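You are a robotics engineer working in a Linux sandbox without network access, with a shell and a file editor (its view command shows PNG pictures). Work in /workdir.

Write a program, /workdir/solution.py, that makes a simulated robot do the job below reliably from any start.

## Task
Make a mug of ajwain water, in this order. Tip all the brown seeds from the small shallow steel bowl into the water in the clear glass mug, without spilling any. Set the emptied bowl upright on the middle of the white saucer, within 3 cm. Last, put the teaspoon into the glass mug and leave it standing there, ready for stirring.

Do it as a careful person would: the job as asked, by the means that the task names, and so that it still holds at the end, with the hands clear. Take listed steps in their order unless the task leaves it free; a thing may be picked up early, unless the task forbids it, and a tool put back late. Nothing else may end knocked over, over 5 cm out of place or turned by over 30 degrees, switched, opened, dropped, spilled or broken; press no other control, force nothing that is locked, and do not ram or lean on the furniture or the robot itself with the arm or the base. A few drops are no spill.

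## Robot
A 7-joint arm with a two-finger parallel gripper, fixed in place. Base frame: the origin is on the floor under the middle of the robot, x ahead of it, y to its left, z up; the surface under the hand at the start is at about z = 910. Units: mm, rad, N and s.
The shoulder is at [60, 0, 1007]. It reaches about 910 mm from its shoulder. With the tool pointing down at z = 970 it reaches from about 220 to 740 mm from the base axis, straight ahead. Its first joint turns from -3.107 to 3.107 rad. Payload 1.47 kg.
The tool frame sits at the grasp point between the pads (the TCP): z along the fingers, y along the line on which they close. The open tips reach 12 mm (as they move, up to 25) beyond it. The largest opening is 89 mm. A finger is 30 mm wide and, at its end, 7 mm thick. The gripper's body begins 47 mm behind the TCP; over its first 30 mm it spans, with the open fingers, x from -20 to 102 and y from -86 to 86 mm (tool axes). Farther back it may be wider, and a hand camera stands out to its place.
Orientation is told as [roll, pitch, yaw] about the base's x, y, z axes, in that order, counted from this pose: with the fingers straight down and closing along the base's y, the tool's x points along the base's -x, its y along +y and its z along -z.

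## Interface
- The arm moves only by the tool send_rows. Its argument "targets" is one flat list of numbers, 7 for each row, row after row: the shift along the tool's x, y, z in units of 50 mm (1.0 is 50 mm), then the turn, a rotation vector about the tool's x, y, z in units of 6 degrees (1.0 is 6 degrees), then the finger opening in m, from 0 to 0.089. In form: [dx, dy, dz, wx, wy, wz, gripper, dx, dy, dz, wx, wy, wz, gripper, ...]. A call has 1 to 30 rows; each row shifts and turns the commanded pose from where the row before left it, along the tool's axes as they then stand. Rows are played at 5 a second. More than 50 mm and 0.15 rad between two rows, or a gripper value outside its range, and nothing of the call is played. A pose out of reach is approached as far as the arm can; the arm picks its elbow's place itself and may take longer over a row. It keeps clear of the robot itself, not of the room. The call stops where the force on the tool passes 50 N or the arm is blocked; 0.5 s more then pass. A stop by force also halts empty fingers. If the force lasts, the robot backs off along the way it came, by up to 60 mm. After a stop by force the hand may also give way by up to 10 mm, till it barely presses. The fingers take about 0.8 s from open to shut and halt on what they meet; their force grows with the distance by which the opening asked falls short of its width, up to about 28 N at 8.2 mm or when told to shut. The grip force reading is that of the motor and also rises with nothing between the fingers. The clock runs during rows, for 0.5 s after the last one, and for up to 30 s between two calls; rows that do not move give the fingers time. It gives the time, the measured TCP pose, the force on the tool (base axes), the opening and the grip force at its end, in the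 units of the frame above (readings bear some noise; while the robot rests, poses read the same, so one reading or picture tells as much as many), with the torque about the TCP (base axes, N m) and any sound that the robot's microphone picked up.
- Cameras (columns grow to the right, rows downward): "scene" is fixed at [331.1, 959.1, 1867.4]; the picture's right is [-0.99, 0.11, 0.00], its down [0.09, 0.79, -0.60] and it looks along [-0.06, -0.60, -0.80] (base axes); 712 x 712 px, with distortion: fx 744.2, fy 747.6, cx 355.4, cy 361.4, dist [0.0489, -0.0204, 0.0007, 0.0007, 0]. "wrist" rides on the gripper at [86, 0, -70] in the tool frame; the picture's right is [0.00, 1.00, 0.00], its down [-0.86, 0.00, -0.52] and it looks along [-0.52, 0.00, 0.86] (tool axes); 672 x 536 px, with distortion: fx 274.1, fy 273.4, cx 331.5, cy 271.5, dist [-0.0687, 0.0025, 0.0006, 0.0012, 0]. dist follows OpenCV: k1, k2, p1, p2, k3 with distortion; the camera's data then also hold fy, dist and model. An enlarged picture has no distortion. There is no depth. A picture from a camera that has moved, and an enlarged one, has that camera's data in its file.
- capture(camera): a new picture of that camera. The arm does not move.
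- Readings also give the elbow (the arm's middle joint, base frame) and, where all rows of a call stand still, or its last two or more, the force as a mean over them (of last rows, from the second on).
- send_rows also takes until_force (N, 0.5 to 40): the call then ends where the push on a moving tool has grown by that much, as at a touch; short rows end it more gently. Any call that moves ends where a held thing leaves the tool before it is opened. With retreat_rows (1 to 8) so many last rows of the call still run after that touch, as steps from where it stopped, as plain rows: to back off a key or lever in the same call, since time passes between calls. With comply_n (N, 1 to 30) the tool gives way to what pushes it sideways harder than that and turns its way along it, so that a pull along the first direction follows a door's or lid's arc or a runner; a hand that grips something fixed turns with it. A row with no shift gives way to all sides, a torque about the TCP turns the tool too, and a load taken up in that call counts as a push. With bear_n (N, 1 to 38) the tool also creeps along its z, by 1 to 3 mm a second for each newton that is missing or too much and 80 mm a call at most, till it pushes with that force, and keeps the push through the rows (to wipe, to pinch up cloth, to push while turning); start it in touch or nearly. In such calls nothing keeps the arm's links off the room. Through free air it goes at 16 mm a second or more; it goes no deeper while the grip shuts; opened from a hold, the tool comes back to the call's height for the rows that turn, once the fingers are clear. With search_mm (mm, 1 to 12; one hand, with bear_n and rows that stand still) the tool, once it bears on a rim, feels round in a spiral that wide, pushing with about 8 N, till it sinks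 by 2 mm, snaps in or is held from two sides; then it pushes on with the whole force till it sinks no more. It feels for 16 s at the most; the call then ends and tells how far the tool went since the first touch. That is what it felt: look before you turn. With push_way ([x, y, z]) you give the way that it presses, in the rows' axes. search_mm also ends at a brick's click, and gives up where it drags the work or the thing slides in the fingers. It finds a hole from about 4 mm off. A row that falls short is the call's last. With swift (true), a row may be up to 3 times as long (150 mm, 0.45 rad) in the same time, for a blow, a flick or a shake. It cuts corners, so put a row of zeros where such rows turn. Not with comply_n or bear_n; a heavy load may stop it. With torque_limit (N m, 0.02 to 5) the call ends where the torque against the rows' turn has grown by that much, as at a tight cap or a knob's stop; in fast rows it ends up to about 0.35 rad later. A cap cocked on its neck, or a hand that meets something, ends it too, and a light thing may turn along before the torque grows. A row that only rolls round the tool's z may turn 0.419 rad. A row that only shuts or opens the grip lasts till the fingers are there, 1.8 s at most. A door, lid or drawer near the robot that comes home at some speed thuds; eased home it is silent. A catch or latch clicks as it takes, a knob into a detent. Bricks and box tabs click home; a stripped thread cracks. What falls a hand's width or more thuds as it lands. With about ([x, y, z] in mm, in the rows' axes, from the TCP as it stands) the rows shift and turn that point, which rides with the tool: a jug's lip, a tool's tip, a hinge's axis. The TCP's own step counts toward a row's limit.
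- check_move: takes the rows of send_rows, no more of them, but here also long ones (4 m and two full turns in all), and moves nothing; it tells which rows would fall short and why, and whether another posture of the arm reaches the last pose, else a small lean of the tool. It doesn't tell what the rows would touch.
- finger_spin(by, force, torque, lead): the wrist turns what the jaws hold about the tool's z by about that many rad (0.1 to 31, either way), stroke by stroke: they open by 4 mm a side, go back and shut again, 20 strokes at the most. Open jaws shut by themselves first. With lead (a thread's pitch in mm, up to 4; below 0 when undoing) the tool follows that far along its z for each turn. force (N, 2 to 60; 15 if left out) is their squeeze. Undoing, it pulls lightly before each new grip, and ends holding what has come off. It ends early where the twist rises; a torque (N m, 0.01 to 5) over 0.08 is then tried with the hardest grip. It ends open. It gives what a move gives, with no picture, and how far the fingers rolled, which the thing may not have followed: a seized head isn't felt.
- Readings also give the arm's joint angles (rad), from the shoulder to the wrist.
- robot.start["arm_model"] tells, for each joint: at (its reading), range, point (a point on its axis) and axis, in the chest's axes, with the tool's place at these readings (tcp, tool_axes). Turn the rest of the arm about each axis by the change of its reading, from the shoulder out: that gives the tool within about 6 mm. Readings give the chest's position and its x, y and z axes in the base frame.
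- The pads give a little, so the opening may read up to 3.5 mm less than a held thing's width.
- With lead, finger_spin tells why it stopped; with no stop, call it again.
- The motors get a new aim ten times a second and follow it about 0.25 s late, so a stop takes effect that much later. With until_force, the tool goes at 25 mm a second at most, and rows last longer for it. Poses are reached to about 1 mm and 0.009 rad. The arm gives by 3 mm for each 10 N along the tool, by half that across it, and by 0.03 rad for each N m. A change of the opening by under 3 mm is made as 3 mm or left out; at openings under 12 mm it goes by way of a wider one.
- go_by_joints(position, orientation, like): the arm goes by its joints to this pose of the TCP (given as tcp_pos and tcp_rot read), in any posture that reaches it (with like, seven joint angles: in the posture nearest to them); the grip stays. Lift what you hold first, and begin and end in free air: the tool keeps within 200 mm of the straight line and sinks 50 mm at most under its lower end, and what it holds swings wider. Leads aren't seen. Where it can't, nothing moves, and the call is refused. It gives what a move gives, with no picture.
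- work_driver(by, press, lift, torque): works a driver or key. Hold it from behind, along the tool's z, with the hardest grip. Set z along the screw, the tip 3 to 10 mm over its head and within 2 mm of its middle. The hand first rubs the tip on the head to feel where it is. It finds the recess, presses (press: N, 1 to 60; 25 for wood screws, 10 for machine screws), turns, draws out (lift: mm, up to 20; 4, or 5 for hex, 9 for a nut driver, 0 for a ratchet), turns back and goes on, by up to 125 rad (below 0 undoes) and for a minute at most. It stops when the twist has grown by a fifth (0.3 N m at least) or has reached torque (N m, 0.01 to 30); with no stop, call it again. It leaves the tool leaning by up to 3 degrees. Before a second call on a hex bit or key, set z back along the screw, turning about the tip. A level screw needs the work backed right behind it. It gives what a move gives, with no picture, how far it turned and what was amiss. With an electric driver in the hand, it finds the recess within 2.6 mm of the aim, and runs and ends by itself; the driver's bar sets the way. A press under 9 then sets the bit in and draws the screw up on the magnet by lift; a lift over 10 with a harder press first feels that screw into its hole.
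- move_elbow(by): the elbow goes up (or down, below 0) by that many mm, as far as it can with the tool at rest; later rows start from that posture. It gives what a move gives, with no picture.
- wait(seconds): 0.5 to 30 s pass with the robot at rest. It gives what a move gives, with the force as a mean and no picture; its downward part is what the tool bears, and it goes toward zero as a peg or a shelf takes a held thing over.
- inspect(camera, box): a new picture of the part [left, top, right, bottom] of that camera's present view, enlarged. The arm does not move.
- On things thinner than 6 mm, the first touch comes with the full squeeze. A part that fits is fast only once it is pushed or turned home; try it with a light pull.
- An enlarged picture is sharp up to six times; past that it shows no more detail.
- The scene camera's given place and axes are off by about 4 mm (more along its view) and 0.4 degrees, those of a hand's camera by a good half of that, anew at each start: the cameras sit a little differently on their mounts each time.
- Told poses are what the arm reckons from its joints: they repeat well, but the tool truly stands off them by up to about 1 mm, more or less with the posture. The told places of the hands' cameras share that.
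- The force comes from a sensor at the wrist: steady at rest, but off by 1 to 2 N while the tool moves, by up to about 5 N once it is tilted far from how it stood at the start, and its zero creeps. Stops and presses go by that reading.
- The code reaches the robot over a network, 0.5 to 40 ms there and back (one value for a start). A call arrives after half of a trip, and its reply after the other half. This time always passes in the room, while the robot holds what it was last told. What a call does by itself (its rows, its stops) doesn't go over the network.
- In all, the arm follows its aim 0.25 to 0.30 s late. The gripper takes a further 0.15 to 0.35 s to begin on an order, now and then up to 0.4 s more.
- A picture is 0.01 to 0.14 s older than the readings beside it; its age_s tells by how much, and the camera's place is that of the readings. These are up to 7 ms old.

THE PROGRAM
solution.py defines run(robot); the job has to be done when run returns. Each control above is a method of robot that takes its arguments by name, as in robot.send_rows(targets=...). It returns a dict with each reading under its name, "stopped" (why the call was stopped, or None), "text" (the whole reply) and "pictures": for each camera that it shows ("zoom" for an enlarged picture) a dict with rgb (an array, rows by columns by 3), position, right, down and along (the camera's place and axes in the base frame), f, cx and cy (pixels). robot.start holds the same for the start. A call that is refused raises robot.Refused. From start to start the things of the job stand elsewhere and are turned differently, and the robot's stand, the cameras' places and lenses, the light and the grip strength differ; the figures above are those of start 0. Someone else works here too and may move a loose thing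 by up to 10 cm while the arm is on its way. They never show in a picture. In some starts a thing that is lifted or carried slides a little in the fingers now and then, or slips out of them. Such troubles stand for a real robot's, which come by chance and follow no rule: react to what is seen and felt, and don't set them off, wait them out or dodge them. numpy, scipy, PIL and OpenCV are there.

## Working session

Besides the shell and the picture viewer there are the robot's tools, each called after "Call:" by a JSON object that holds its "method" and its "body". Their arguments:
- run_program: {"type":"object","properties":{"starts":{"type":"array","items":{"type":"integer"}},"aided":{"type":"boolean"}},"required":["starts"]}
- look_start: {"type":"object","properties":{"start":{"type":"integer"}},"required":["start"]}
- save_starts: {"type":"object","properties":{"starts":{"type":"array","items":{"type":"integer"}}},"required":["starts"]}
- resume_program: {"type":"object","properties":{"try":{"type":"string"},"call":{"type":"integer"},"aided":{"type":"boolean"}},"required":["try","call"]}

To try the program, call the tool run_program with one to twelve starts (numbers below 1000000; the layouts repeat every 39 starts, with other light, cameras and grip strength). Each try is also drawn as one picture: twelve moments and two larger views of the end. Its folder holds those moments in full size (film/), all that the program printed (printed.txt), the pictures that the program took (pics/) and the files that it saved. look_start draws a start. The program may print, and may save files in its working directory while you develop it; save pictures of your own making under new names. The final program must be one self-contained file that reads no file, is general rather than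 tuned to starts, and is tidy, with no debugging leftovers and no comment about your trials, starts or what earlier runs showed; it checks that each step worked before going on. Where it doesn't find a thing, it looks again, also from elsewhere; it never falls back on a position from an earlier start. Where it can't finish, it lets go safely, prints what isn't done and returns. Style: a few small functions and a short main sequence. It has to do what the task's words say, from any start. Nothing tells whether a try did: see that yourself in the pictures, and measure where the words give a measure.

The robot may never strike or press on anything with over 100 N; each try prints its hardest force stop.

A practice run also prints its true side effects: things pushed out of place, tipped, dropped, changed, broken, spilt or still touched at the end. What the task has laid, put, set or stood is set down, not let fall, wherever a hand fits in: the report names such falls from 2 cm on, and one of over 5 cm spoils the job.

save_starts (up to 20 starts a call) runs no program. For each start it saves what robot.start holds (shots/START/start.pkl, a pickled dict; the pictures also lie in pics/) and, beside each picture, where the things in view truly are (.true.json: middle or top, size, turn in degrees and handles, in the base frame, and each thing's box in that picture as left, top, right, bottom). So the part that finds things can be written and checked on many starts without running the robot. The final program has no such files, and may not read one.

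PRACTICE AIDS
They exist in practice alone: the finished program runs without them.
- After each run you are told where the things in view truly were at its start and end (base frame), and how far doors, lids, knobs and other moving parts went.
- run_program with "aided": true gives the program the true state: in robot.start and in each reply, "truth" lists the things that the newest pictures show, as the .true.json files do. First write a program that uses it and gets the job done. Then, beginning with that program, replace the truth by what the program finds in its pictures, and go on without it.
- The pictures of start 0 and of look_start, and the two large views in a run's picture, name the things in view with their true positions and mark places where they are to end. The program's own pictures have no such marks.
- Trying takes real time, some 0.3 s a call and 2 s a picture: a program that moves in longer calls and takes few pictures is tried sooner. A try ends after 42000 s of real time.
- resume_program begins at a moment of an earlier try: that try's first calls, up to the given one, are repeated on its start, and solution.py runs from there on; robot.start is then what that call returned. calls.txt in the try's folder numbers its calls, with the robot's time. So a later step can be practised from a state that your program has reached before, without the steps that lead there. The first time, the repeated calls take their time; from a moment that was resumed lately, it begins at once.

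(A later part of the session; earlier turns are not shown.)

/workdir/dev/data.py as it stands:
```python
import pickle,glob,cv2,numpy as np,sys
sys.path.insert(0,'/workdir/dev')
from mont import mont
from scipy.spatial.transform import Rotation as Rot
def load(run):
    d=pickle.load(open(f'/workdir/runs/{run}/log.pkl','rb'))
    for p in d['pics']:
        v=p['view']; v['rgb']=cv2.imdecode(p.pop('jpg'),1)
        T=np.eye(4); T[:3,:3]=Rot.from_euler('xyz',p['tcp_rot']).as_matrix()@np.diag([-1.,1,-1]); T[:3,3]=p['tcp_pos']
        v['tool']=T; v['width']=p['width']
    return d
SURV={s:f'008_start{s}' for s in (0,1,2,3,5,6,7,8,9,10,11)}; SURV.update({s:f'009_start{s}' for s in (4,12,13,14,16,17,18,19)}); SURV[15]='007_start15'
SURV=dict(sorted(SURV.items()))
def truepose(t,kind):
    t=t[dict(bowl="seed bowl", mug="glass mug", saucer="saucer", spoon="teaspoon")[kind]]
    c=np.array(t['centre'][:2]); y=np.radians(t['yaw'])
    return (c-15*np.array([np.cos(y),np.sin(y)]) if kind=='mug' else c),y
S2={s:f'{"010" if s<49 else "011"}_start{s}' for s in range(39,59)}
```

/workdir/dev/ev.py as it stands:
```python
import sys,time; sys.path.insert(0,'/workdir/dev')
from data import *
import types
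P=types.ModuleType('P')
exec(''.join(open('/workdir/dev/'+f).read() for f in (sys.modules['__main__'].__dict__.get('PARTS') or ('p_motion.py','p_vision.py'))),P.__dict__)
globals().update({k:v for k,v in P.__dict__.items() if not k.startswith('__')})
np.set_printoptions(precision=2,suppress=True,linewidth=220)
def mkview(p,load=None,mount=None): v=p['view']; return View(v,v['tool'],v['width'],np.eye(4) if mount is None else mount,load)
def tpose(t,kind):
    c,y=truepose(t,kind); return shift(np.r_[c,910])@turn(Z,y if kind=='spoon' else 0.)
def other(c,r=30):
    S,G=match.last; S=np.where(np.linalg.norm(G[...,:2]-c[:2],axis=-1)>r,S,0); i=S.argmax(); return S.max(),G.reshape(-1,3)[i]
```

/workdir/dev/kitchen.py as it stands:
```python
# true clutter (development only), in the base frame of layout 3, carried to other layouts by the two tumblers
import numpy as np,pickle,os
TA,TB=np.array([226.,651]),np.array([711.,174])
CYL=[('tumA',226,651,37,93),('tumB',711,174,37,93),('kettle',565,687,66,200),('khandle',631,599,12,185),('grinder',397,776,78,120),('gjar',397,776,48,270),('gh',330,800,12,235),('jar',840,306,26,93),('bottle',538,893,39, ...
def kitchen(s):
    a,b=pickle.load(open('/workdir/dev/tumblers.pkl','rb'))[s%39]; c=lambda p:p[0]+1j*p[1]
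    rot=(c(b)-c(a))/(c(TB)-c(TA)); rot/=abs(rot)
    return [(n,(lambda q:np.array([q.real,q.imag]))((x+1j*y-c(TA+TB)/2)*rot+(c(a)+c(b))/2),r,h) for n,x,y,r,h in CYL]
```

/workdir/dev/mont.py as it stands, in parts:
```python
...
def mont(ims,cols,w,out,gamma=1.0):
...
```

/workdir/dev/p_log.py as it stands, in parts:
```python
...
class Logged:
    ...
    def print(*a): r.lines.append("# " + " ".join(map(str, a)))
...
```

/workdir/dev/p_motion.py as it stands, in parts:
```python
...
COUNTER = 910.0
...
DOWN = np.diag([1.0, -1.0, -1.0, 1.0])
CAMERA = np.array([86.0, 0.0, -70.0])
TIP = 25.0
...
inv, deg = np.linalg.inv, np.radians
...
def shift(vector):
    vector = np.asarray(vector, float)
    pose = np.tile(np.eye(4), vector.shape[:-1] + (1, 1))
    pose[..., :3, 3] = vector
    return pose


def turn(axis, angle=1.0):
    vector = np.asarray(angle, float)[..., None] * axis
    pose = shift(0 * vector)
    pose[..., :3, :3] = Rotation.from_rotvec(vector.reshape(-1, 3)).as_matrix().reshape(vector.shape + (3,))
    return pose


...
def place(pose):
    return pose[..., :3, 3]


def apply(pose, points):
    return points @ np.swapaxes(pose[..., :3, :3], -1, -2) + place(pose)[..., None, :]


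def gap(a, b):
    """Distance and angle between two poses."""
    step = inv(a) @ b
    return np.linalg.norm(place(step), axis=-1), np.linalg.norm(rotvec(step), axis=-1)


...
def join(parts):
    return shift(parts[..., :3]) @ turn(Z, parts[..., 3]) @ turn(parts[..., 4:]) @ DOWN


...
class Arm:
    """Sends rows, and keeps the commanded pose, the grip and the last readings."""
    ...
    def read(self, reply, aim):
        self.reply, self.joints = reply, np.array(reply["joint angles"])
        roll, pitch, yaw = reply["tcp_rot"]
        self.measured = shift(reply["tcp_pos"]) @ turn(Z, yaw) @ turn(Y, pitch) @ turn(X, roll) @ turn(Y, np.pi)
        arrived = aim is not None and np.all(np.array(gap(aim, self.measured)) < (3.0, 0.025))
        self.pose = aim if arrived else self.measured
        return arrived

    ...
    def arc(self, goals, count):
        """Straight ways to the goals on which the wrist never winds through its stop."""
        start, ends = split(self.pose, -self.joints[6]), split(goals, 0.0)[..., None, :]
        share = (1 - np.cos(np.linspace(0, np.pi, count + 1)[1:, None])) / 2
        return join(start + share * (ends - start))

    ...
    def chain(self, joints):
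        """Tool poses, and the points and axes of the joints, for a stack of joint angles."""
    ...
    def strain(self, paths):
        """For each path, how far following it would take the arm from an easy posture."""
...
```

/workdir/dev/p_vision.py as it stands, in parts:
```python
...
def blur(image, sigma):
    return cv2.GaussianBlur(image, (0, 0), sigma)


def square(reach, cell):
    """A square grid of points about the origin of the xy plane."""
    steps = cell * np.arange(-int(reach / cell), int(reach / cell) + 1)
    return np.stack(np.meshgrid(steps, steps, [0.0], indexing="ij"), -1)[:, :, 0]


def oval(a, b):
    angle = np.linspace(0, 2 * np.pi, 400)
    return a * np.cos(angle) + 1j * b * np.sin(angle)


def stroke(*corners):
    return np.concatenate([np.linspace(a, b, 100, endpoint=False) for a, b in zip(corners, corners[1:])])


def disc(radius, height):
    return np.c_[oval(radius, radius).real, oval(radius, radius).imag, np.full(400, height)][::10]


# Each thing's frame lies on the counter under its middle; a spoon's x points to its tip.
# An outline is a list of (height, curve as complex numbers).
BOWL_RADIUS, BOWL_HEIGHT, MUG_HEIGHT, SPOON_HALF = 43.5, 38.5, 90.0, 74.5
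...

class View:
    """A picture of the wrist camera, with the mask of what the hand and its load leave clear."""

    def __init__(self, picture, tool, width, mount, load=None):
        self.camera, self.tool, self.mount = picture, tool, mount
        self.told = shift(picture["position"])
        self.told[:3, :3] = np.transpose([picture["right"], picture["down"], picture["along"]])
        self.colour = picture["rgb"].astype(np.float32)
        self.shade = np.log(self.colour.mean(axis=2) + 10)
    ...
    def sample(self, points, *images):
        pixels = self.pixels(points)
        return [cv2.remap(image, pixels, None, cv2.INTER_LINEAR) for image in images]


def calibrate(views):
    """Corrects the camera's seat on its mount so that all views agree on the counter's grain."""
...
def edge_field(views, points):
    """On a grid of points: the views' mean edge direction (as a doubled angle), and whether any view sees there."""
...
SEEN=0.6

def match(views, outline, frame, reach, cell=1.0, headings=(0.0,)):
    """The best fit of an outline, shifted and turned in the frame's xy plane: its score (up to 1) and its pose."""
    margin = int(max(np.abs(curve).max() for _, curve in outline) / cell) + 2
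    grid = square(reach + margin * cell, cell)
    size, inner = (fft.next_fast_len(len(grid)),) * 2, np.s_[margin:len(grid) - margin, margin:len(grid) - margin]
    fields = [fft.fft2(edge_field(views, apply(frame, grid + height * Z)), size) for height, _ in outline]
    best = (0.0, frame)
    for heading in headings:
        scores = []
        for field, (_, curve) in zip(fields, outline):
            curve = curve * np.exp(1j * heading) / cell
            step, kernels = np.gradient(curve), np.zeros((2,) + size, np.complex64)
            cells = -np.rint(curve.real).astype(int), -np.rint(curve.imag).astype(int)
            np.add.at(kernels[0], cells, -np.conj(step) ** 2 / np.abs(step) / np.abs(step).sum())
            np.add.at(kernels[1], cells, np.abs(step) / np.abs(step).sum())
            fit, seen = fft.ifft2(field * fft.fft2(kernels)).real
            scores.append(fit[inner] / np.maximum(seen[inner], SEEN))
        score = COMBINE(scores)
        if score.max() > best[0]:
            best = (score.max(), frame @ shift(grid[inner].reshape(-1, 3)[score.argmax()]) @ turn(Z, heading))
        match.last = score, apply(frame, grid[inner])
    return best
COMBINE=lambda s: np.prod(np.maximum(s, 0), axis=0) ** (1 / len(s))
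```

View /tmp/m.png

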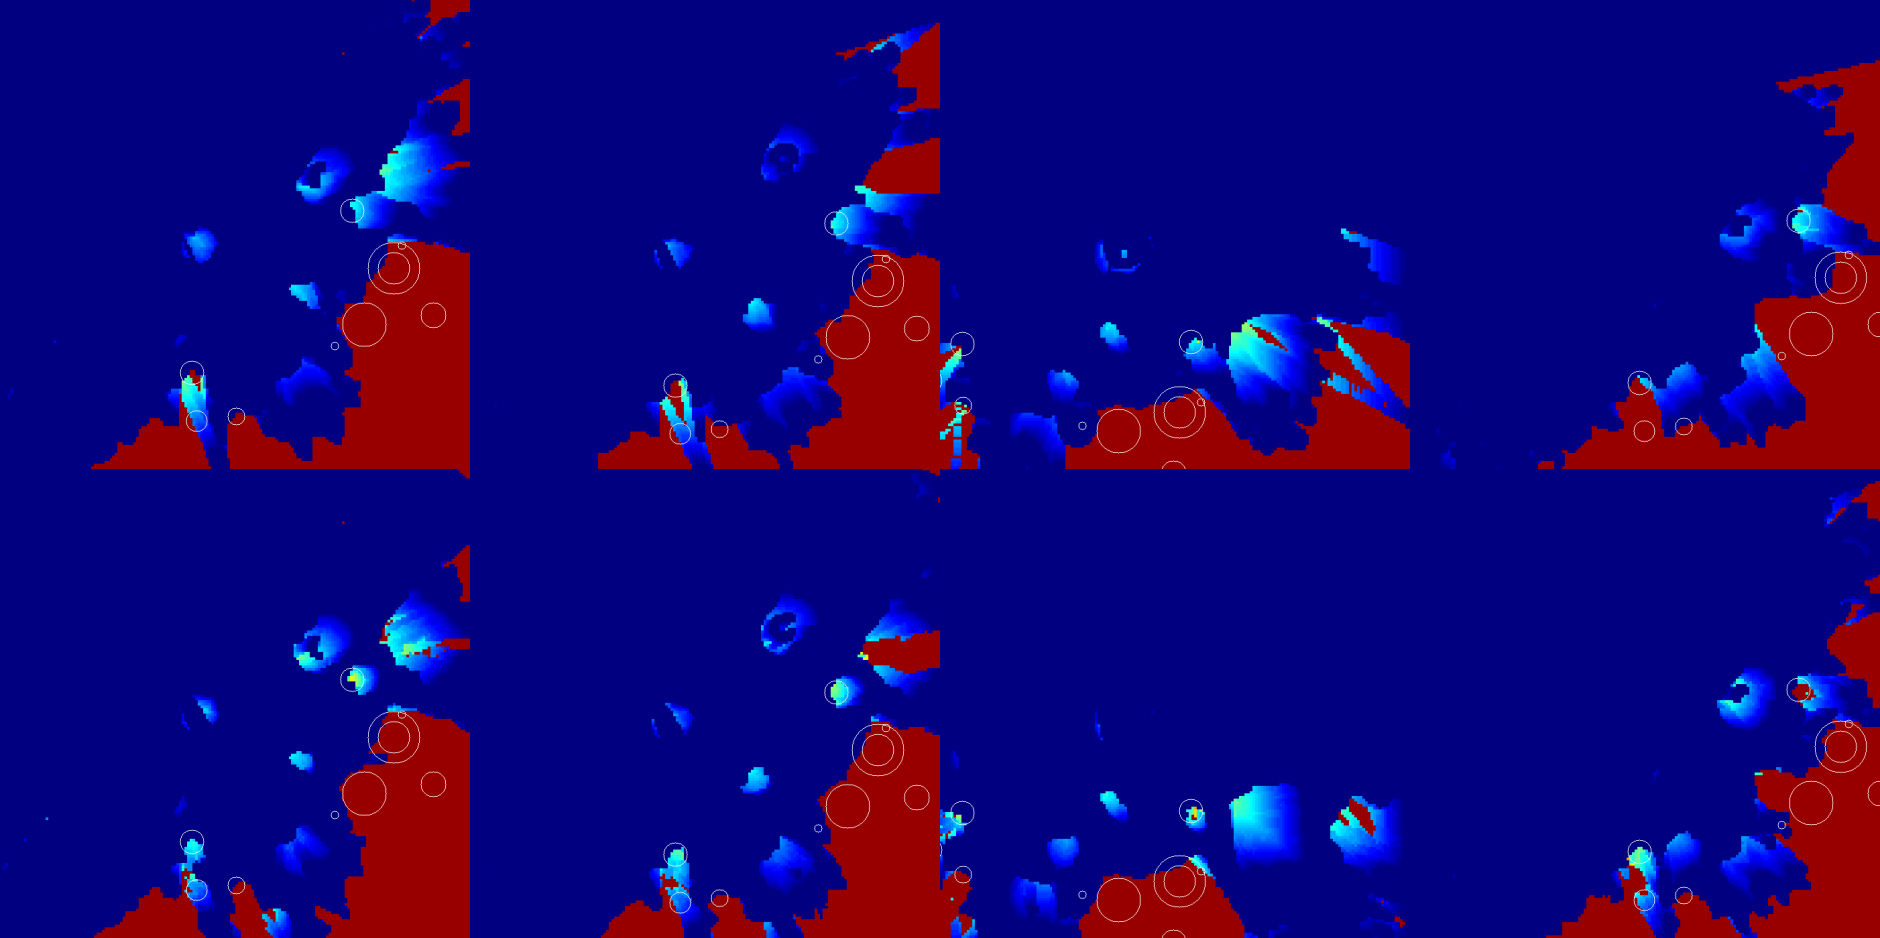

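```bash
cd /workdir; cat > dev/p_map.py <<'E'


# ---------------------------------------------------------------- clutter

AREA, REACH, CELL = shift([300, 200, COUNTER]), 800, 8.0
FLOOR_PLAN = apply(AREA, square(REACH, CELL))
LEVELS = np.arange(0, 400, CELL)
CYLINDERS = {"bowl": (44, 39), "mug": (62, 90), "saucer": (75, 20), "spoon": (40, 12), "tumbler": (40, 94)}
# Balls (x, y, z, radius) in the tool frame: fingers, knuckles, body, its box, camera and wrist.
HAND = np.array([(0, 16, 0, 14), (0, -16, 0, 14), (0, 42, -48, 22), (0, -42, -48, 22), (0, 22, -68, 26),
                 (0, -22, -68, 26), (0, 15, -100, 36), (0, -15, -100, 36), (-42, 0, -105, 28), (86, 0, -70, 24),
                 (0, 0, -145, 46), (0, 0, -195, 48), (0, 0, -250, 55)], float)


def on_plan(image, points, cell):
    cells = ((points - place(AREA) + REACH) / cell)[..., [1, 0]]
    return cv2.remap(np.uint8(image), cells.astype(np.float32), None, cv2.INTER_NEAREST) > 0


def bare_counter(views, cell):
    """For each view, the cells in which it shows the grain that the other views agree on for the counter."""
    points, grains = apply(AREA, square(REACH, cell)), []
    for view in views:
        shade, clear = view.sample(points, view.shade, view.clear)
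        grain = blur(shade, 1) - blur(shade, 3)
        grains.append(cv2.erode(clear, np.ones((7, 7))) * grain / np.sqrt(blur(grain * grain, 2) + 1e-5))
    total = sum(grains)
    likeness = [blur(grain * (total - grain), 5) / np.sqrt(blur((total - grain) ** 2, 5) + 0.5) for grain in grains]
    enough = 0.62 * np.percentile(likeness, 99)
    return [cv2.morphologyEx(np.uint8(like > enough), cv2.MORPH_OPEN, np.ones((13, 13))) for like in likeness]


def clutter_heights(views, cell=2.0):
    """Over each cell of the floor plan, the lowest height through which a view sees bare counter."""
    heights = np.full(FLOOR_PLAN.shape[:2], LEVELS[-1])
    for (view, bare), level in product(zip(views, bare_counter(views, cell)), LEVELS):
        eye = place(view.told @ view.mount)
        behind = eye + (FLOOR_PLAN - eye) * (eye[2] - COUNTER) / (eye[2] - COUNTER - level)
        heights[on_plan(bare, behind, cell) & (heights > level)] = level
    patches, _ = ndimage.label(heights == 0)
    counter = patches == np.bincount(patches[patches > 0], minlength=1).argmax()
    past_front_edge = np.any([on_plan(counter, share * FLOOR_PLAN, CELL) for share in np.linspace(0, 1, 60)], axis=0)
    return ndimage.grey_dilation(ndimage.grey_opening(heights * past_front_edge, 3), 5)


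def distance_from(pose):
    return np.linalg.norm((FLOOR_PLAN - place(pose))[..., :2], axis=-1)


def without(heights, kind, pose):
    """The heights with a funnel cut out where a known thing stands."""
    return np.minimum(heights, np.maximum(2.5 * (distance_from(pose) - CYLINDERS[kind][0] - 20), 0))


def crowding(heights, paths, balls):
    """For each path, a cost that rises steeply as the balls come near to anything."""
    room = CELL * (ndimage.distance_transform_edt(LEVELS > heights[..., None]) - 0.3)
    cells = (apply(paths, balls[:, :3]) - FLOOR_PLAN[0, 0]) / CELL
    clearance = ndimage.map_coordinates(room, np.moveaxis(cells, -1, 0), order=1, mode="nearest") - balls[:, 3]
    return np.sum(20 * np.exp(-clearance / 10) + np.exp(-clearance / 40), axis=-1)
E
python3 - <<'E'
s=open('/workdir/dev/p_vision.py').read()
a=s.index('def match(')
s=s[:a]+'''
def match(views, outline, frame, reach, cell=1.0, headings=(0.0,)):
    """Scores (about 1 for a plain fit) and poses of an outline, shifted and turned in the frame's xy plane."""
    margin = int(max(np.abs(curve).max() for _, curve, _ in outline) / cell) + 2
    grid = square(reach + margin * cell, cell)
    size, inner = (fft.next_fast_len(len(grid)),) * 2, np.s_[margin:len(grid) - margin, margin:len(grid) - margin]
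    fields = [fft.fft2(edge_field(views, apply(frame, grid + height * Z)), size) for height, _, _ in outline]
    best, turned = np.zeros((2,) + grid[inner].shape[:2])
    for heading in headings:
        fits = []
        for field, (_, curve, usual) in zip(fields, outline):
            curve = curve * np.exp(1j * heading) / cell
            step, kernels = np.gradient(curve), np.zeros((2,) + size, np.complex64)
            cells = -np.rint(curve.real).astype(int), -np.rint(curve.imag).astype(int)
            np.add.at(kernels[0], cells, -np.conj(step) ** 2 / np.abs(step) / np.abs(step).sum())
            np.add.at(kernels[1], cells, np.abs(step) / np.abs(step).sum())
            fit, seen = fft.ifft2(field * fft.fft2(kernels)).real
            fits.append(fit[inner] / np.maximum(seen[inner], SEEN) / usual)
        score = MINW * np.min(fits, axis=0) + (1 - MINW) * np.mean(fits, axis=0)
        best, turned = np.maximum(best, score), np.where(score > best, heading, turned)
    peaks = best == ndimage.maximum_filter(best, int(40 / cell))
    order = np.argsort(-best[peaks])[:5]
    return list(zip(best[peaks][order], frame @ shift(grid[inner][peaks][order]) @ turn(Z, turned[peaks][order])))
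MINW=0.7
'''
a=s.index('# An outline is'); b=s.index('class View')
s=s[:a]+'''# An outline is a list of (height, curve as complex numbers, how strongly that edge shows).
BOWL_RADIUS, BOWL_HEIGHT, MUG_HEIGHT, SPOON_HALF = 43.5, 38.5, 90.0, 74.5
HANDLE = stroke(22 + 2.7j, -70 + 5.5j, -SPOON_HALF, -70 - 5.5j, 22 - 2.7j)
OUTLINES = {
    "bowl": [(BOWL_HEIGHT, oval(BOWL_RADIUS, BOWL_RADIUS), 0.9)],
    "mug": [(MUG_HEIGHT, oval(37, 37), 0.6), (55, oval(36, 36), 0.4), (10, oval(38, 38), 0.45)],
    "saucer": [(20, oval(74.5, 74.5), 0.9)],
    "spoon": [(6, HANDLE, 0.8), (11, 50 + oval(24.5, 16), 0.7)],
    "tumbler": [(93, oval(37, 37), 0.8)],
}


'''+s[b:]
open('/workdir/dev/p_vision.py','w').write(s)
E
cat > dev/mkmaps.py <<'E'
PARTS=('p_motion.py','p_vision.py','p_map.py')
import sys; sys.path.insert(0,'dev')
from ev import *
from kitchen import kitchen
R={};out=[]
for s,r in S2.items():
    d=load(r); Ps=[p for p in d['pics'] if 'survey' in p['where']]; V=[mkview(p) for p in Ps]; t=Ps[-1]['truth']; calibrate(V)
    H=clutter_heights(V); o=f'{s}'; K={}
    for kind in OUTLINES:
        F=match(V,OUTLINES[kind],AREA,650,2.,deg(np.arange(0,360,4)) if kind=='spoon' else (0.,))
        if kind=='tumbler':
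            o+=' | T '+' '.join(f'{a:.2f}' for a,_ in F[:4])
            for _,p in F[:2]: H=without(H,kind,p)
            for _,p in F[:2]: H=np.maximum(H,94*(distance_from(p)<40))
        else:
            K[kind]=tpose(t,kind); o+=f" | {kind} {F[0][0]:.2f}/{F[1][0]:.2f} e={gap(K[kind],F[0][1])[0]:.0f}"; H=without(H,kind,F[0][1])
    print(o,flush=True); R[s]=(H,K,d['start'])
    im=cv2.resize(cv2.applyColorMap((H/400*255).astype(np.uint8),cv2.COLORMAP_JET),(402,402),interpolation=0)
    for _,c,r,h in kitchen(s)+[(k,place(p)[:2],10,0) for k,p in K.items()]: cv2.circle(im,tuple(int(a) for a in (c-[300,200]+800)[::-1]/4),int(r/4),(255,255,255))
    out.append(im[100:380,60:400])
pickle.dump(R,open('dev/maps.pkl','wb')); mont(out,5,340,'/tmp/m.png')
E
python3 dev/mkmaps.py
```

```text
39 | bowl 1.04/0.55 e=1 | mug 1.17/0.62 e=2 | saucer 1.09/0.52 e=1 | spoon 0.83/0.72 e=1 | T 1.05 0.98 0.84 0.57
40 | bowl 1.03/0.63 e=2 | mug 1.23/0.71 e=1 | saucer 1.10/0.54 e=2 | spoon 1.05/0.70 e=2 | T 1.04 0.90 0.88 0.61
41 | bowl 1.04/0.61 e=1 | mug 1.02/0.65 e=1 | saucer 1.10/0.57 e=2 | spoon 1.10/0.71 e=2 | T 1.03 0.93 0.70 0.60
42 | bowl 1.01/0.53 e=2 | mug 0.93/0.63 e=0 | saucer 1.10/0.53 e=1 | spoon 1.00/0.68 e=4 | T 1.05 0.96 0.77 0.55
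43 | bowl 1.05/0.52 e=2 | mug 1.02/0.71 e=1 | saucer 1.10/0.53 e=1 | spoon 0.93/0.70 e=2 | T 1.09 1.09 0.73 0.69
44 | bowl 1.04/0.62 e=2 | mug 1.04/0.78 e=2 | saucer 1.10/0.56 e=2 | spoon 1.07/0.68 e=3 | T 1.04 0.99 0.75 0.61
45 | bowl 1.06/0.64 e=2 | mug 1.17/0.53 e=1 | saucer 1.09/0.58 e=4 | spoon 0.91/0.67 e=5 | T 1.04 0.96 0.83 0.61
46 | bowl 1.06/0.60 e=2 | mug 1.31/0.78 e=2 | saucer 1.09/0.55 e=1 | spoon 0.98/0.68 e=2 | T 1.05 0.94 0.93 0.62
47 | bowl 1.05/0.63 e=1 | mug 1.19/0.74 e=2 | saucer 1.10/0.57 e=2 | spoon 0.97/0.67 e=6 | T 1.05 0.93 0.84 0.59
48 | bowl 1.05/0.56 e=3 | mug 0.95/0.68 e=3 | saucer 1.09/0.61 e=3 | spoon 1.02/0.69 e=6 | T 0.97 0.92 0.77 0.52
49 | bowl 1.06/0.55 e=2 | mug 1.26/0.68 e=4 | saucer 1.10/0.55 e=2 | spoon 0.94/0.68 e=5 | T 1.05 0.97 0.88 0.58
50 | bowl 1.04/0.64 e=2 | mug 1.17/0.76 e=2 | saucer 1.07/0.61 e=3 | spoon 0.99/0.72 e=4 | T 1.00 0.89 0.83 0.57
51 | bowl 1.07/0.55 e=1 | mug 0.92/0.61 e=1 | saucer 1.10/0.51 e=2 | spoon 1.04/0.69 e=2 | T 1.05 0.97 0.73 0.60
52 | bowl 1.03/0.58 e=1 | mug 1.00/0.43 e=0 | saucer 1.09/0.51 e=2 | spoon 1.03/0.65 e=2 | T 1.08 1.07 0.67 0.52
53 | bowl 1.06/0.60 e=3 | mug 1.08/0.71 e=2 | saucer 1.09/0.57 e=3 | spoon 1.00/0.73 e=4 | T 1.06 0.99 0.76 0.59
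54 | bowl 1.05/0.63 e=3 | mug 1.25/0.67 e=3 | saucer 1.09/0.60 e=5 | spoon 0.96/0.77 e=2 | T 1.02 0.97 0.89 0.51
55 | bowl 1.05/0.60 e=1 | mug 0.93/0.67 e=4 | saucer 1.10/0.55 e=1 | spoon 0.92/0.71 e=3 | T 1.05 1.00 0.75 0.60
56 | bowl 1.06/0.55 e=1 | mug 1.00/0.68 e=2 | saucer 1.08/0.52 e=4 | spoon 1.03/0.65 e=4 | T 1.08 1.07 0.72 0.56
57 | bowl 1.05/0.55 e=1 | mug 1.20/0.41 e=0 | saucer 1.09/0.55 e=1 | spoon 1.06/0.67 e=1 | T 1.02 1.01 0.95 0.54
58 | bowl 1.05/0.54 e=3 | mug 1.02/0.68 e=2 | saucer 1.09/0.62 e=2 | spoon 1.01/0.73 e=3 | T 1.00 0.96 0.71 0.56
```

View /tmp/m.png

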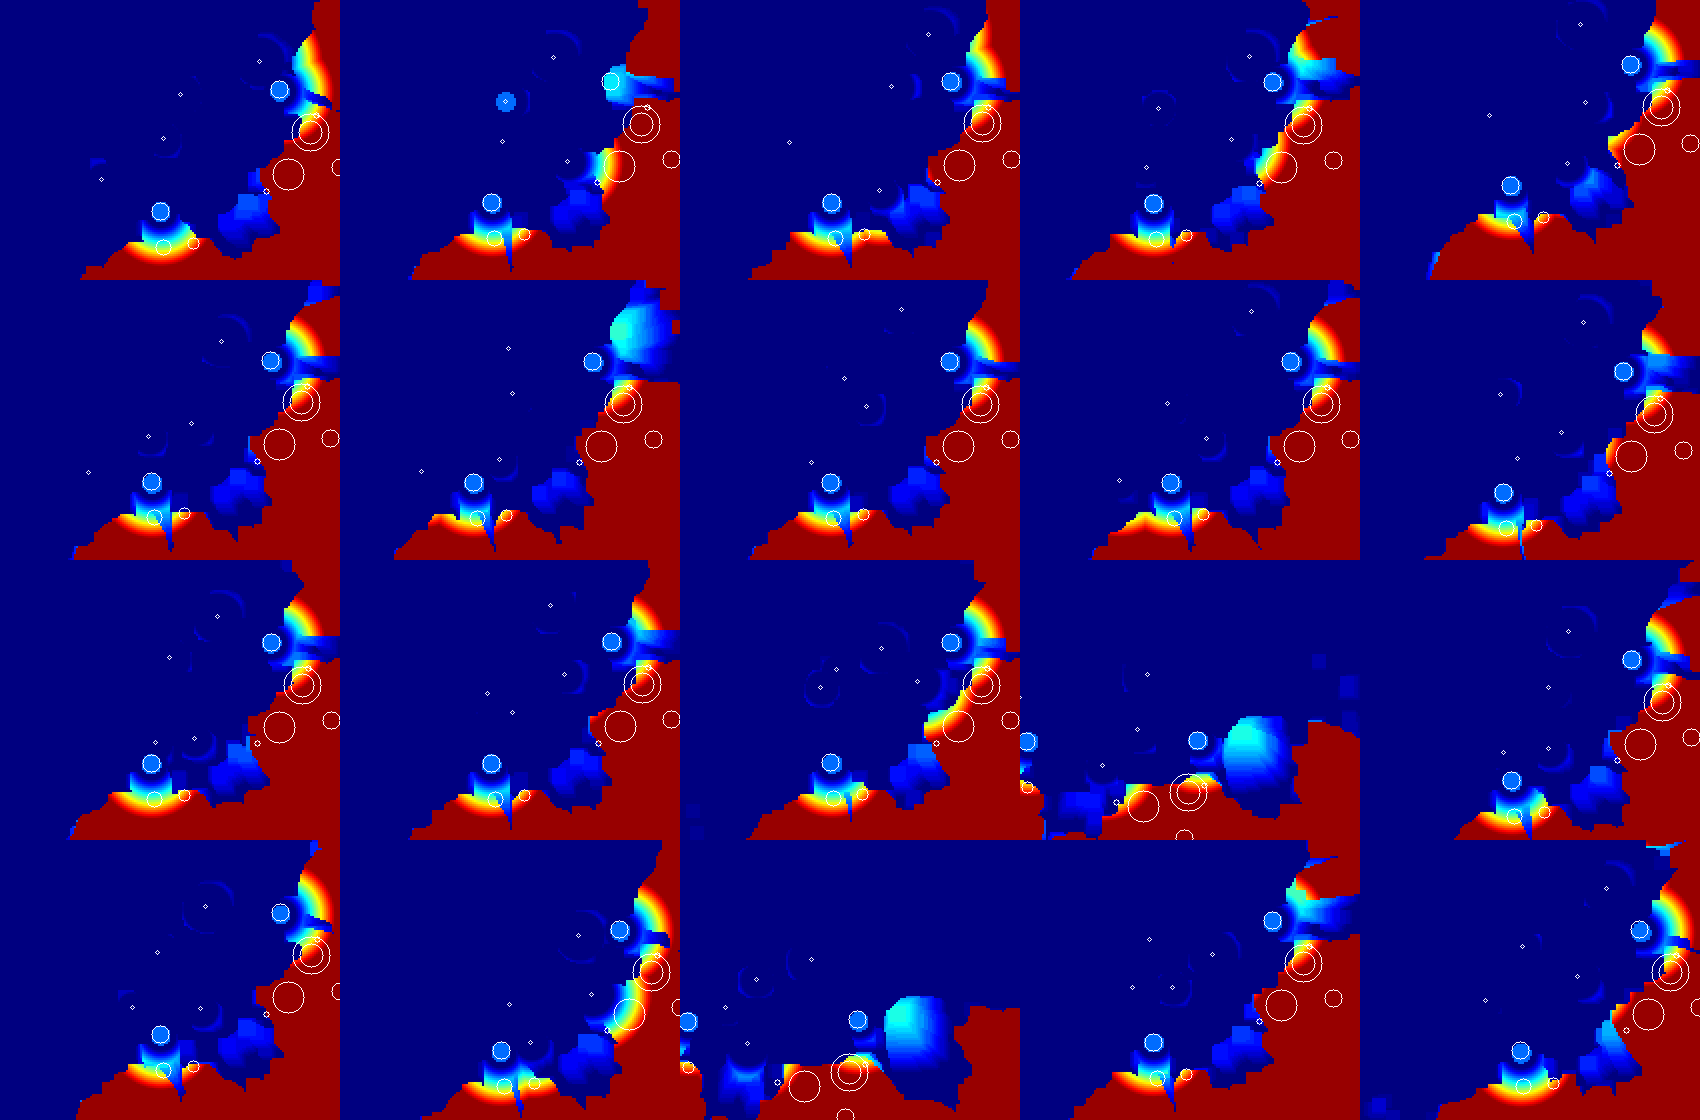

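```bash
cd /workdir; cat > dev/study.py <<'E'
PARTS=('p_motion.py','p_vision.py','p_map.py')
import sys; sys.path.insert(0,'dev')
from ev import *
R=pickle.load(open('dev/maps.pkl','rb'))
HEADINGS=deg(np.arange(0,360,15))
def pinch(side,lean,beta):
    return shift([33.4,0,20])@turn(Y,lean)@turn(Z,side*np.pi/2)@DOWN@shift([-15*np.sign(beta),0,0])@turn(Y,beta)@shift([15*np.sign(beta),0,-TIP])
def tipped(mug,heading,drift,lip,tilt):
    above=MUG_HEIGHT+np.interp(tilt,deg([0,40,55,70,120]),[62,34,20,14,11])
    return mug@turn(Z,heading+drift*(tilt-deg(45))/deg(75))@shift(np.multiply.outer(above,Z)+14*X)@turn(Y,-tilt)@shift([BOWL_RADIUS,0,-BOWL_HEIGHT])@turn(Z,lip)
def fake(start,b):
    rb=types.SimpleNamespace(start=start); a=Arm(rb); a.joints=np.array([b,-.45,0,1.3,0,1.4,0.]); a.pose=a.chain(a.joints[None])[0][0]; return a
if __name__=='__main__':
  print([ (b,np.round(apply(pinch(1,deg(20),deg(b)),np.array([[0,0,0],CAMERA]))).tolist()) for b in (-20,0,20)])
  for s in map(int,sys.argv[1:]):
    H,K,st=R[s]; mug=K['mug']; b=np.arctan2(mug[1,3],mug[0,3]-60); a=fake(st,b)
    for k in ('mug','saucer'): H=np.maximum(H,CYLINDERS[k][1]*(distance_from(K[k])<CYLINDERS[k][0]))
    print(s,'r',round(np.hypot(mug[0,3]-60,mug[1,3])))
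    opts=np.array(list(product(HEADINGS,deg([-70,-35,0,35,70]),deg([-90,-60,-30,0,30,60,90])))); T=tipped(mug,*opts.T[...,None],deg(np.arange(45,121,15)))
    for beta in (-20,0,20):
        ways=T@pinch(1,deg(20),deg(beta)); paths=np.concatenate([a.arc(ways[:,0],10),ways[:,1:]],1)
        c1=crowding(H,ways,HAND).max(1); c2=a.strain(paths); c=c1+c2; o=f'  beta {beta:3d}'
        for lip in np.unique(opts[:,2]):
            k=np.argmin(c+1e9*(opts[:,2]!=lip)); o+=f' | {np.degrees(lip):.0f}: {c1[k]:.0f}+{c2[k]:.0f} h{(np.degrees(opts[k,0]-b)+180)%360-180:.0f} d{np.degrees(opts[k,1]):.0f}'
        print(o,flush=True)
E
time python3 dev/study.py 57 47 41 42 51 56 55
```

```text
[(-20, [[43.0, 9.0, 47.0], [56.0, 114.0, 81.0]]), (0, [[42.0, 0.0, 43.0], [66.0, 86.0, 109.0]]), (20, [[43.0, -9.0, 47.0], [76.0, 47.0, 136.0]])]
57 r 286
  beta -20 | -90: 9+1 h-138 d35 | -60: 5+0 h-123 d35 | -30: 4+0 h-108 d35 | 0: 8+0 h-93 d35 | 30: 25+1 h-153 d-35 | 60: 3475+2 h-33 d0 | 90: 10261+1 h-108 d70
  beta   0 | -90: 1061+1 h72 d35 | -60: 26+1 h72 d35 | -30: 11+1 h102 d-35 | 0: 9+1 h147 d-70 | 30: 11+1 h-138 d-70 | 60: 26+1 h162 d0 | 90: 1130+0 h177 d-70
  beta  20 | -90: 10077+1 h102 d0 | -60: 3475+1 h117 d-70 | -30: 27+1 h42 d70 | 0: 8+0 h-168 d70 | 30: 5+0 h-123 d35 | 60: 5+0 h177 d-35 | 90: 13+0 h162 d0
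47 r 406
  beta -20 | -90: 9+1 h-94 d0 | -60: 5+0 h-109 d35 | -30: 4+0 h-109 d35 | 0: 7+0 h-94 d35 | 30: 25+2 h-49 d35 | 60: 3467+1 h-79 d70 | 90: 10281+1 h146 d-70
  beta   0 | -90: 1059+4 h-139 d70 | -60: 26+1 h26 d35 | -30: 11+1 h-124 d35 | 0: 9+0 h-109 d35 | 30: 11+0 h-139 d70 | 60: 26+1 h-94 d70 | 90: 1129+0 h176 d-70
  beta  20 | -90: 10075+3 h-139 d70 | -60: 3465+5 h-139 d70 | -30: 27+1 h-109 d0 | 0: 8+1 h-139 d35 | 30: 5+0 h-124 d35 | 60: 5+0 h-109 d35 | 90: 13+0 h131 d0
41 r 521
  beta -20 | -90: 9+1 h-99 d35 | -60: 5+1 h-84 d35 | -30: 4+0 h-99 d35 | 0: 8+1 h-84 d35 | 30: 26+1 h-39 d35 | 60: 3460+2 h126 d-70 | 90: 10248+1 h126 d-70
  beta   0 | -90: 1054+3 h66 d-70 | -60: 25+1 h-129 d70 | -30: 11+1 h-84 d35 | 0: 9+1 h-114 d70 | 30: 11+1 h-69 d35 | 60: 24+3 h111 d-70 | 90: 1115+0 h126 d-35
  beta  20 | -90: 10084+2 h-129 d70 | -60: 3470+2 h-129 d70 | -30: 26+1 h-129 d70 | 0: 7+0 h-99 d35 | 30: 5+0 h-114 d35 | 60: 5+1 h141 d-70 | 90: 12+0 h141 d-70
42 r 627
  beta -20 | -90: 9+1 h-81 d35 | -60: 5+1 h-81 d35 | -30: 5+1 h84 d0 | 0: 8+2 h24 d0 | 30: 31+3 h-6 d0 | 60: 3482+38 h114 d-70 | 90: 10284+10 h39 d0
  beta   0 | -90: 1064+1 h39 d0 | -60: 26+1 h9 d35 | -30: 11+1 h-81 d35 | 0: 9+1 h-66 d35 | 30: 12+7 h-21 d0 | 60: 28+1 h114 d-35 | 90: 1130+3 h69 d-35
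  beta  20 | -90: 10093+2 h-96 d-35 | -60: 3472+2 h-6 d35 | -30: 26+1 h-96 d35 | 0: 8+1 h-126 d70 | 30: 5+1 h-81 d35 | 60: 5+1 h114 d-35 | 90: 14+1 h114 d0
51 r 674
  beta -20 | -90: 9+1 h-91 d0 | -60: 4+1 h-106 d35 | -30: 5+10 h89 d-35 | 0: 10+6 h14 d-70 | 30: 39+6 h44 d-35 | 60: 3491+702 h104 d0 | 90: 10304+7 h104 d-35
  beta   0 | -90: 1060+1 h-61 d-35 | -60: 25+1 h-121 d35 | -30: 10+1 h-106 d35 | 0: 9+25 h-31 d-35 | 30: 12+3 h44 d-70 | 60: 29+40 h119 d-35 | 90: 1146+1 h119 d-35
  beta  20 | -90: 10090+4 h-61 d-35 | -60: 3475+1 h-1 d35 | -30: 25+1 h-91 d0 | 0: 7+1 h-76 d0 | 30: 19+12 h-91 d0 | 60: 5+24 h104 d-35 | 90: 13+1 h104 d0
56 r 660
  beta -20 | -90: 9+1 h-97 d35 | -60: 5+1 h-97 d35 | -30: 5+4 h83 d-35 | 0: 7+2 h23 d0 | 30: 27+5 h53 d-70 | 60: 3612+337 h128 d0 | 90: 10255+2 h83 d35
  beta   0 | -90: 1062+1 h-97 d35 | -60: 26+1 h-127 d70 | -30: 11+1 h-82 d35 | 0: 9+17 h-37 d0 | 30: 13+9 h-7 d-35 | 60: 29+18 h128 d-70 | 90: 1114+1 h113 d-35
  beta  20 | -90: 10092+2 h-67 d0 | -60: 3467+7 h23 d-35 | -30: 26+1 h-67 d0 | 0: 8+0 h-97 d35 | 30: 5+1 h-82 d35 | 60: 5+3 h128 d-70 | 90: 12+1 h98 d-35
55 r 793
  beta -20 | -90: 11+2 h-70 d0 | -60: 7+1721 h-70 d0 | -30: 5+6874 h-10 d-35 | 0: 8+1499 h95 d-70 | 30: 31+584 h65 d35 | 60: 3491+1807 h35 d0 | 90: 10290+496 h65 d0
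  beta   0 | -90: 1062+3 h-70 d35 | -60: 27+6 h-70 d35 | -30: 11+1316 h-55 d70 | 0: 9+5660 h-10 d70 | 30: 12+4850 h65 d0 | 60: 27+2584 h65 d0 | 90: 1142+243 h80 d-35
  beta  20 | -90: 10084+4 h-55 d0 | -60: 3472+7 h-40 d0 | -30: 27+3 h-40 d0 | 0: 8+849 h-70 d0 | 30: 5+6965 h-100 d70 | 60: 5+10573 h95 d-70 | 90: 13+180 h95 d0
real	0m9.400s
user	0m8.808s
sys	0m0.763s
```

```bash
cd /workdir; cat > /tmp/a.py <<'E'
import sys; sys.path.insert(0,'dev')
PARTS=('p_motion.py','p_vision.py','p_map.py')
from study import *
d=load(S2[55]); v0=d['pics'][3]['view']
shape=np.r_[disc(45,39),disc(28,0)]
for beta in (-20,0,20,30):
    g=pinch(1,deg(20),deg(beta)); V=View(v0,v0['tool'],6,np.eye(4),apply(inv(g),shape)); o=f'{beta}'
    for lip in (-90,-60,-30,0,30,60,90):
        o+=f' | {lip}:'
        for th,up in ((45,30),(55,0)):
            mug=v0['tool']@inv(shift(up*Z)@tipped(np.eye(4),0.,0.,deg(lip),deg(th))@g)
            o+=' '+'/'.join(f"{V.sample(apply(mug,disc(37,h))[None],V.clear)[0].mean()*10:.0f}" for h in (90,55,10))
    print(o)
for s in (55,):
    H,K,st=R[s]; mug=K['mug']; b=np.arctan2(mug[1,3],mug[0,3]-60); a=fake(st,b)
    for k in ('mug','saucer'): H=np.maximum(H,CYLINDERS[k][1]*(distance_from(K[k])<CYLINDERS[k][0]))
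    opts=np.array(list(product(HEADINGS,deg([-70,-35,0,35,70]),deg([-90,-60,-30,0,30,60,90]))))
    for side,beta in product((1,-1),(0,20,30)):
        T=tipped(mug,*(opts*[1,1,side]).T[...,None],deg(np.linspace(45,112,6)))
        ways=T@pinch(side,deg(20),deg(beta)); paths=np.concatenate([a.arc(ways[:,0],10),ways[:,1:]],1)
        c1=crowding(H,ways,HAND).max(1); c2=a.strain(paths); c=c1+c2; o=f'{side} beta {beta:3d}'
        for lip in np.unique(opts[:,2]):
            k=np.argmin(c+1e9*(opts[:,2]!=lip)); o+=f' | {np.degrees(lip):.0f}: {c1[k]:.0f}+{c2[k]:.0f} h{(np.degrees(opts[k,0]-b)+180)%360-180:.0f} d{np.degrees(opts[k,1]):.0f}'
        print(o,flush=True)
E
python3 /tmp/a.py
```

```text
-20 | -90: 0/0/0 1/1/0 | -60: 3/0/0 3/3/3 | -30: 6/5/5 6/6/6 | 0: 8/10/10 8/8/10 | 30: 10/10/9 9/9/8 | 60: 10/6/1 8/8/4 | 90: 7/3/0 9/8/0
0 | -90: 0/0/0 1/0/0 | -60: 2/2/0 3/2/2 | -30: 5/4/2 6/6/6 | 0: 7/7/8 7/7/8 | 30: 10/10/10 8/10/10 | 60: 10/8/6 10/10/7 | 90: 8/6/3 10/8/4
20 | -90: 0/0/0 0/0/0 | -60: 2/1/0 2/2/2 | -30: 5/5/5 5/6/7 | 0: 6/6/6 7/7/8 | 30: 8/8/10 8/8/10 | 60: 10/10/10 8/10/10 | 90: 10/10/8 10/10/8
30 | -90: 0/0/0 0/0/0 | -60: 2/1/0 2/2/0 | -30: 5/4/4 4/5/6 | 0: 6/6/6 7/7/8 | 30: 7/8/8 7/8/10 | 60: 9/10/10 8/10/10 | 90: 10/10/10 9/10/10
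1 beta   0 | -90: 70+3 h-40 d35 | -60: 11+1 h-70 d0 | -30: 6+1289 h-55 d0 | 0: 18+5917 h-40 d-35 | 30: 6+4748 h50 d35 | 60: 12+2584 h65 d0 | 90: 117+237 h80 d-35
1 beta  20 | -90: 8709+2 h5 d0 | -60: 212+1 h-40 d35 | -30: 12+1 h-85 d35 | 0: 4+753 h-70 d0 | 30: 3+7223 h-10 d70 | 60: 3+9835 h95 d-70 | 90: 8+178 h95 d0
1 beta  30 | -90: 10479+14 h20 d-35 | -60: 4100+3 h5 d0 | -30: 17+1 h-85 d35 | 0: 4+1 h-100 d35 | 30: 2+3294 h-85 d70 | 60: 2+14116 h35 d0 | 90: 4+212 h95 d-35
-1 beta   0 | -90: 69+1 h65 d0 | -60: 10+1 h65 d0 | -30: 6+1124 h50 d35 | 0: 4+6155 h20 d-70 | 30: 6+4498 h-70 d35 | 60: 12+2901 h-40 d70 | 90: 112+342 h-85 d70
-1 beta  20 | -90: 8699+2 h80 d0 | -60: 210+1 h65 d0 | -30: 10+1 h95 d-35 | 0: 4+620 h80 d0 | 30: 3+7371 h20 d-35 | 60: 3+6894 h-100 d70 | 90: 12+143 h-85 d0
-1 beta  30 | -90: 10480+22 h50 d35 | -60: 4098+2 h80 d0 | -30: 16+1 h80 d0 | 0: 3+1 h95 d-35 | 30: 2+3308 h80 d-35 | 60: 2+14707 h-70 d35 | 90: 5+264 h-85 d0
```

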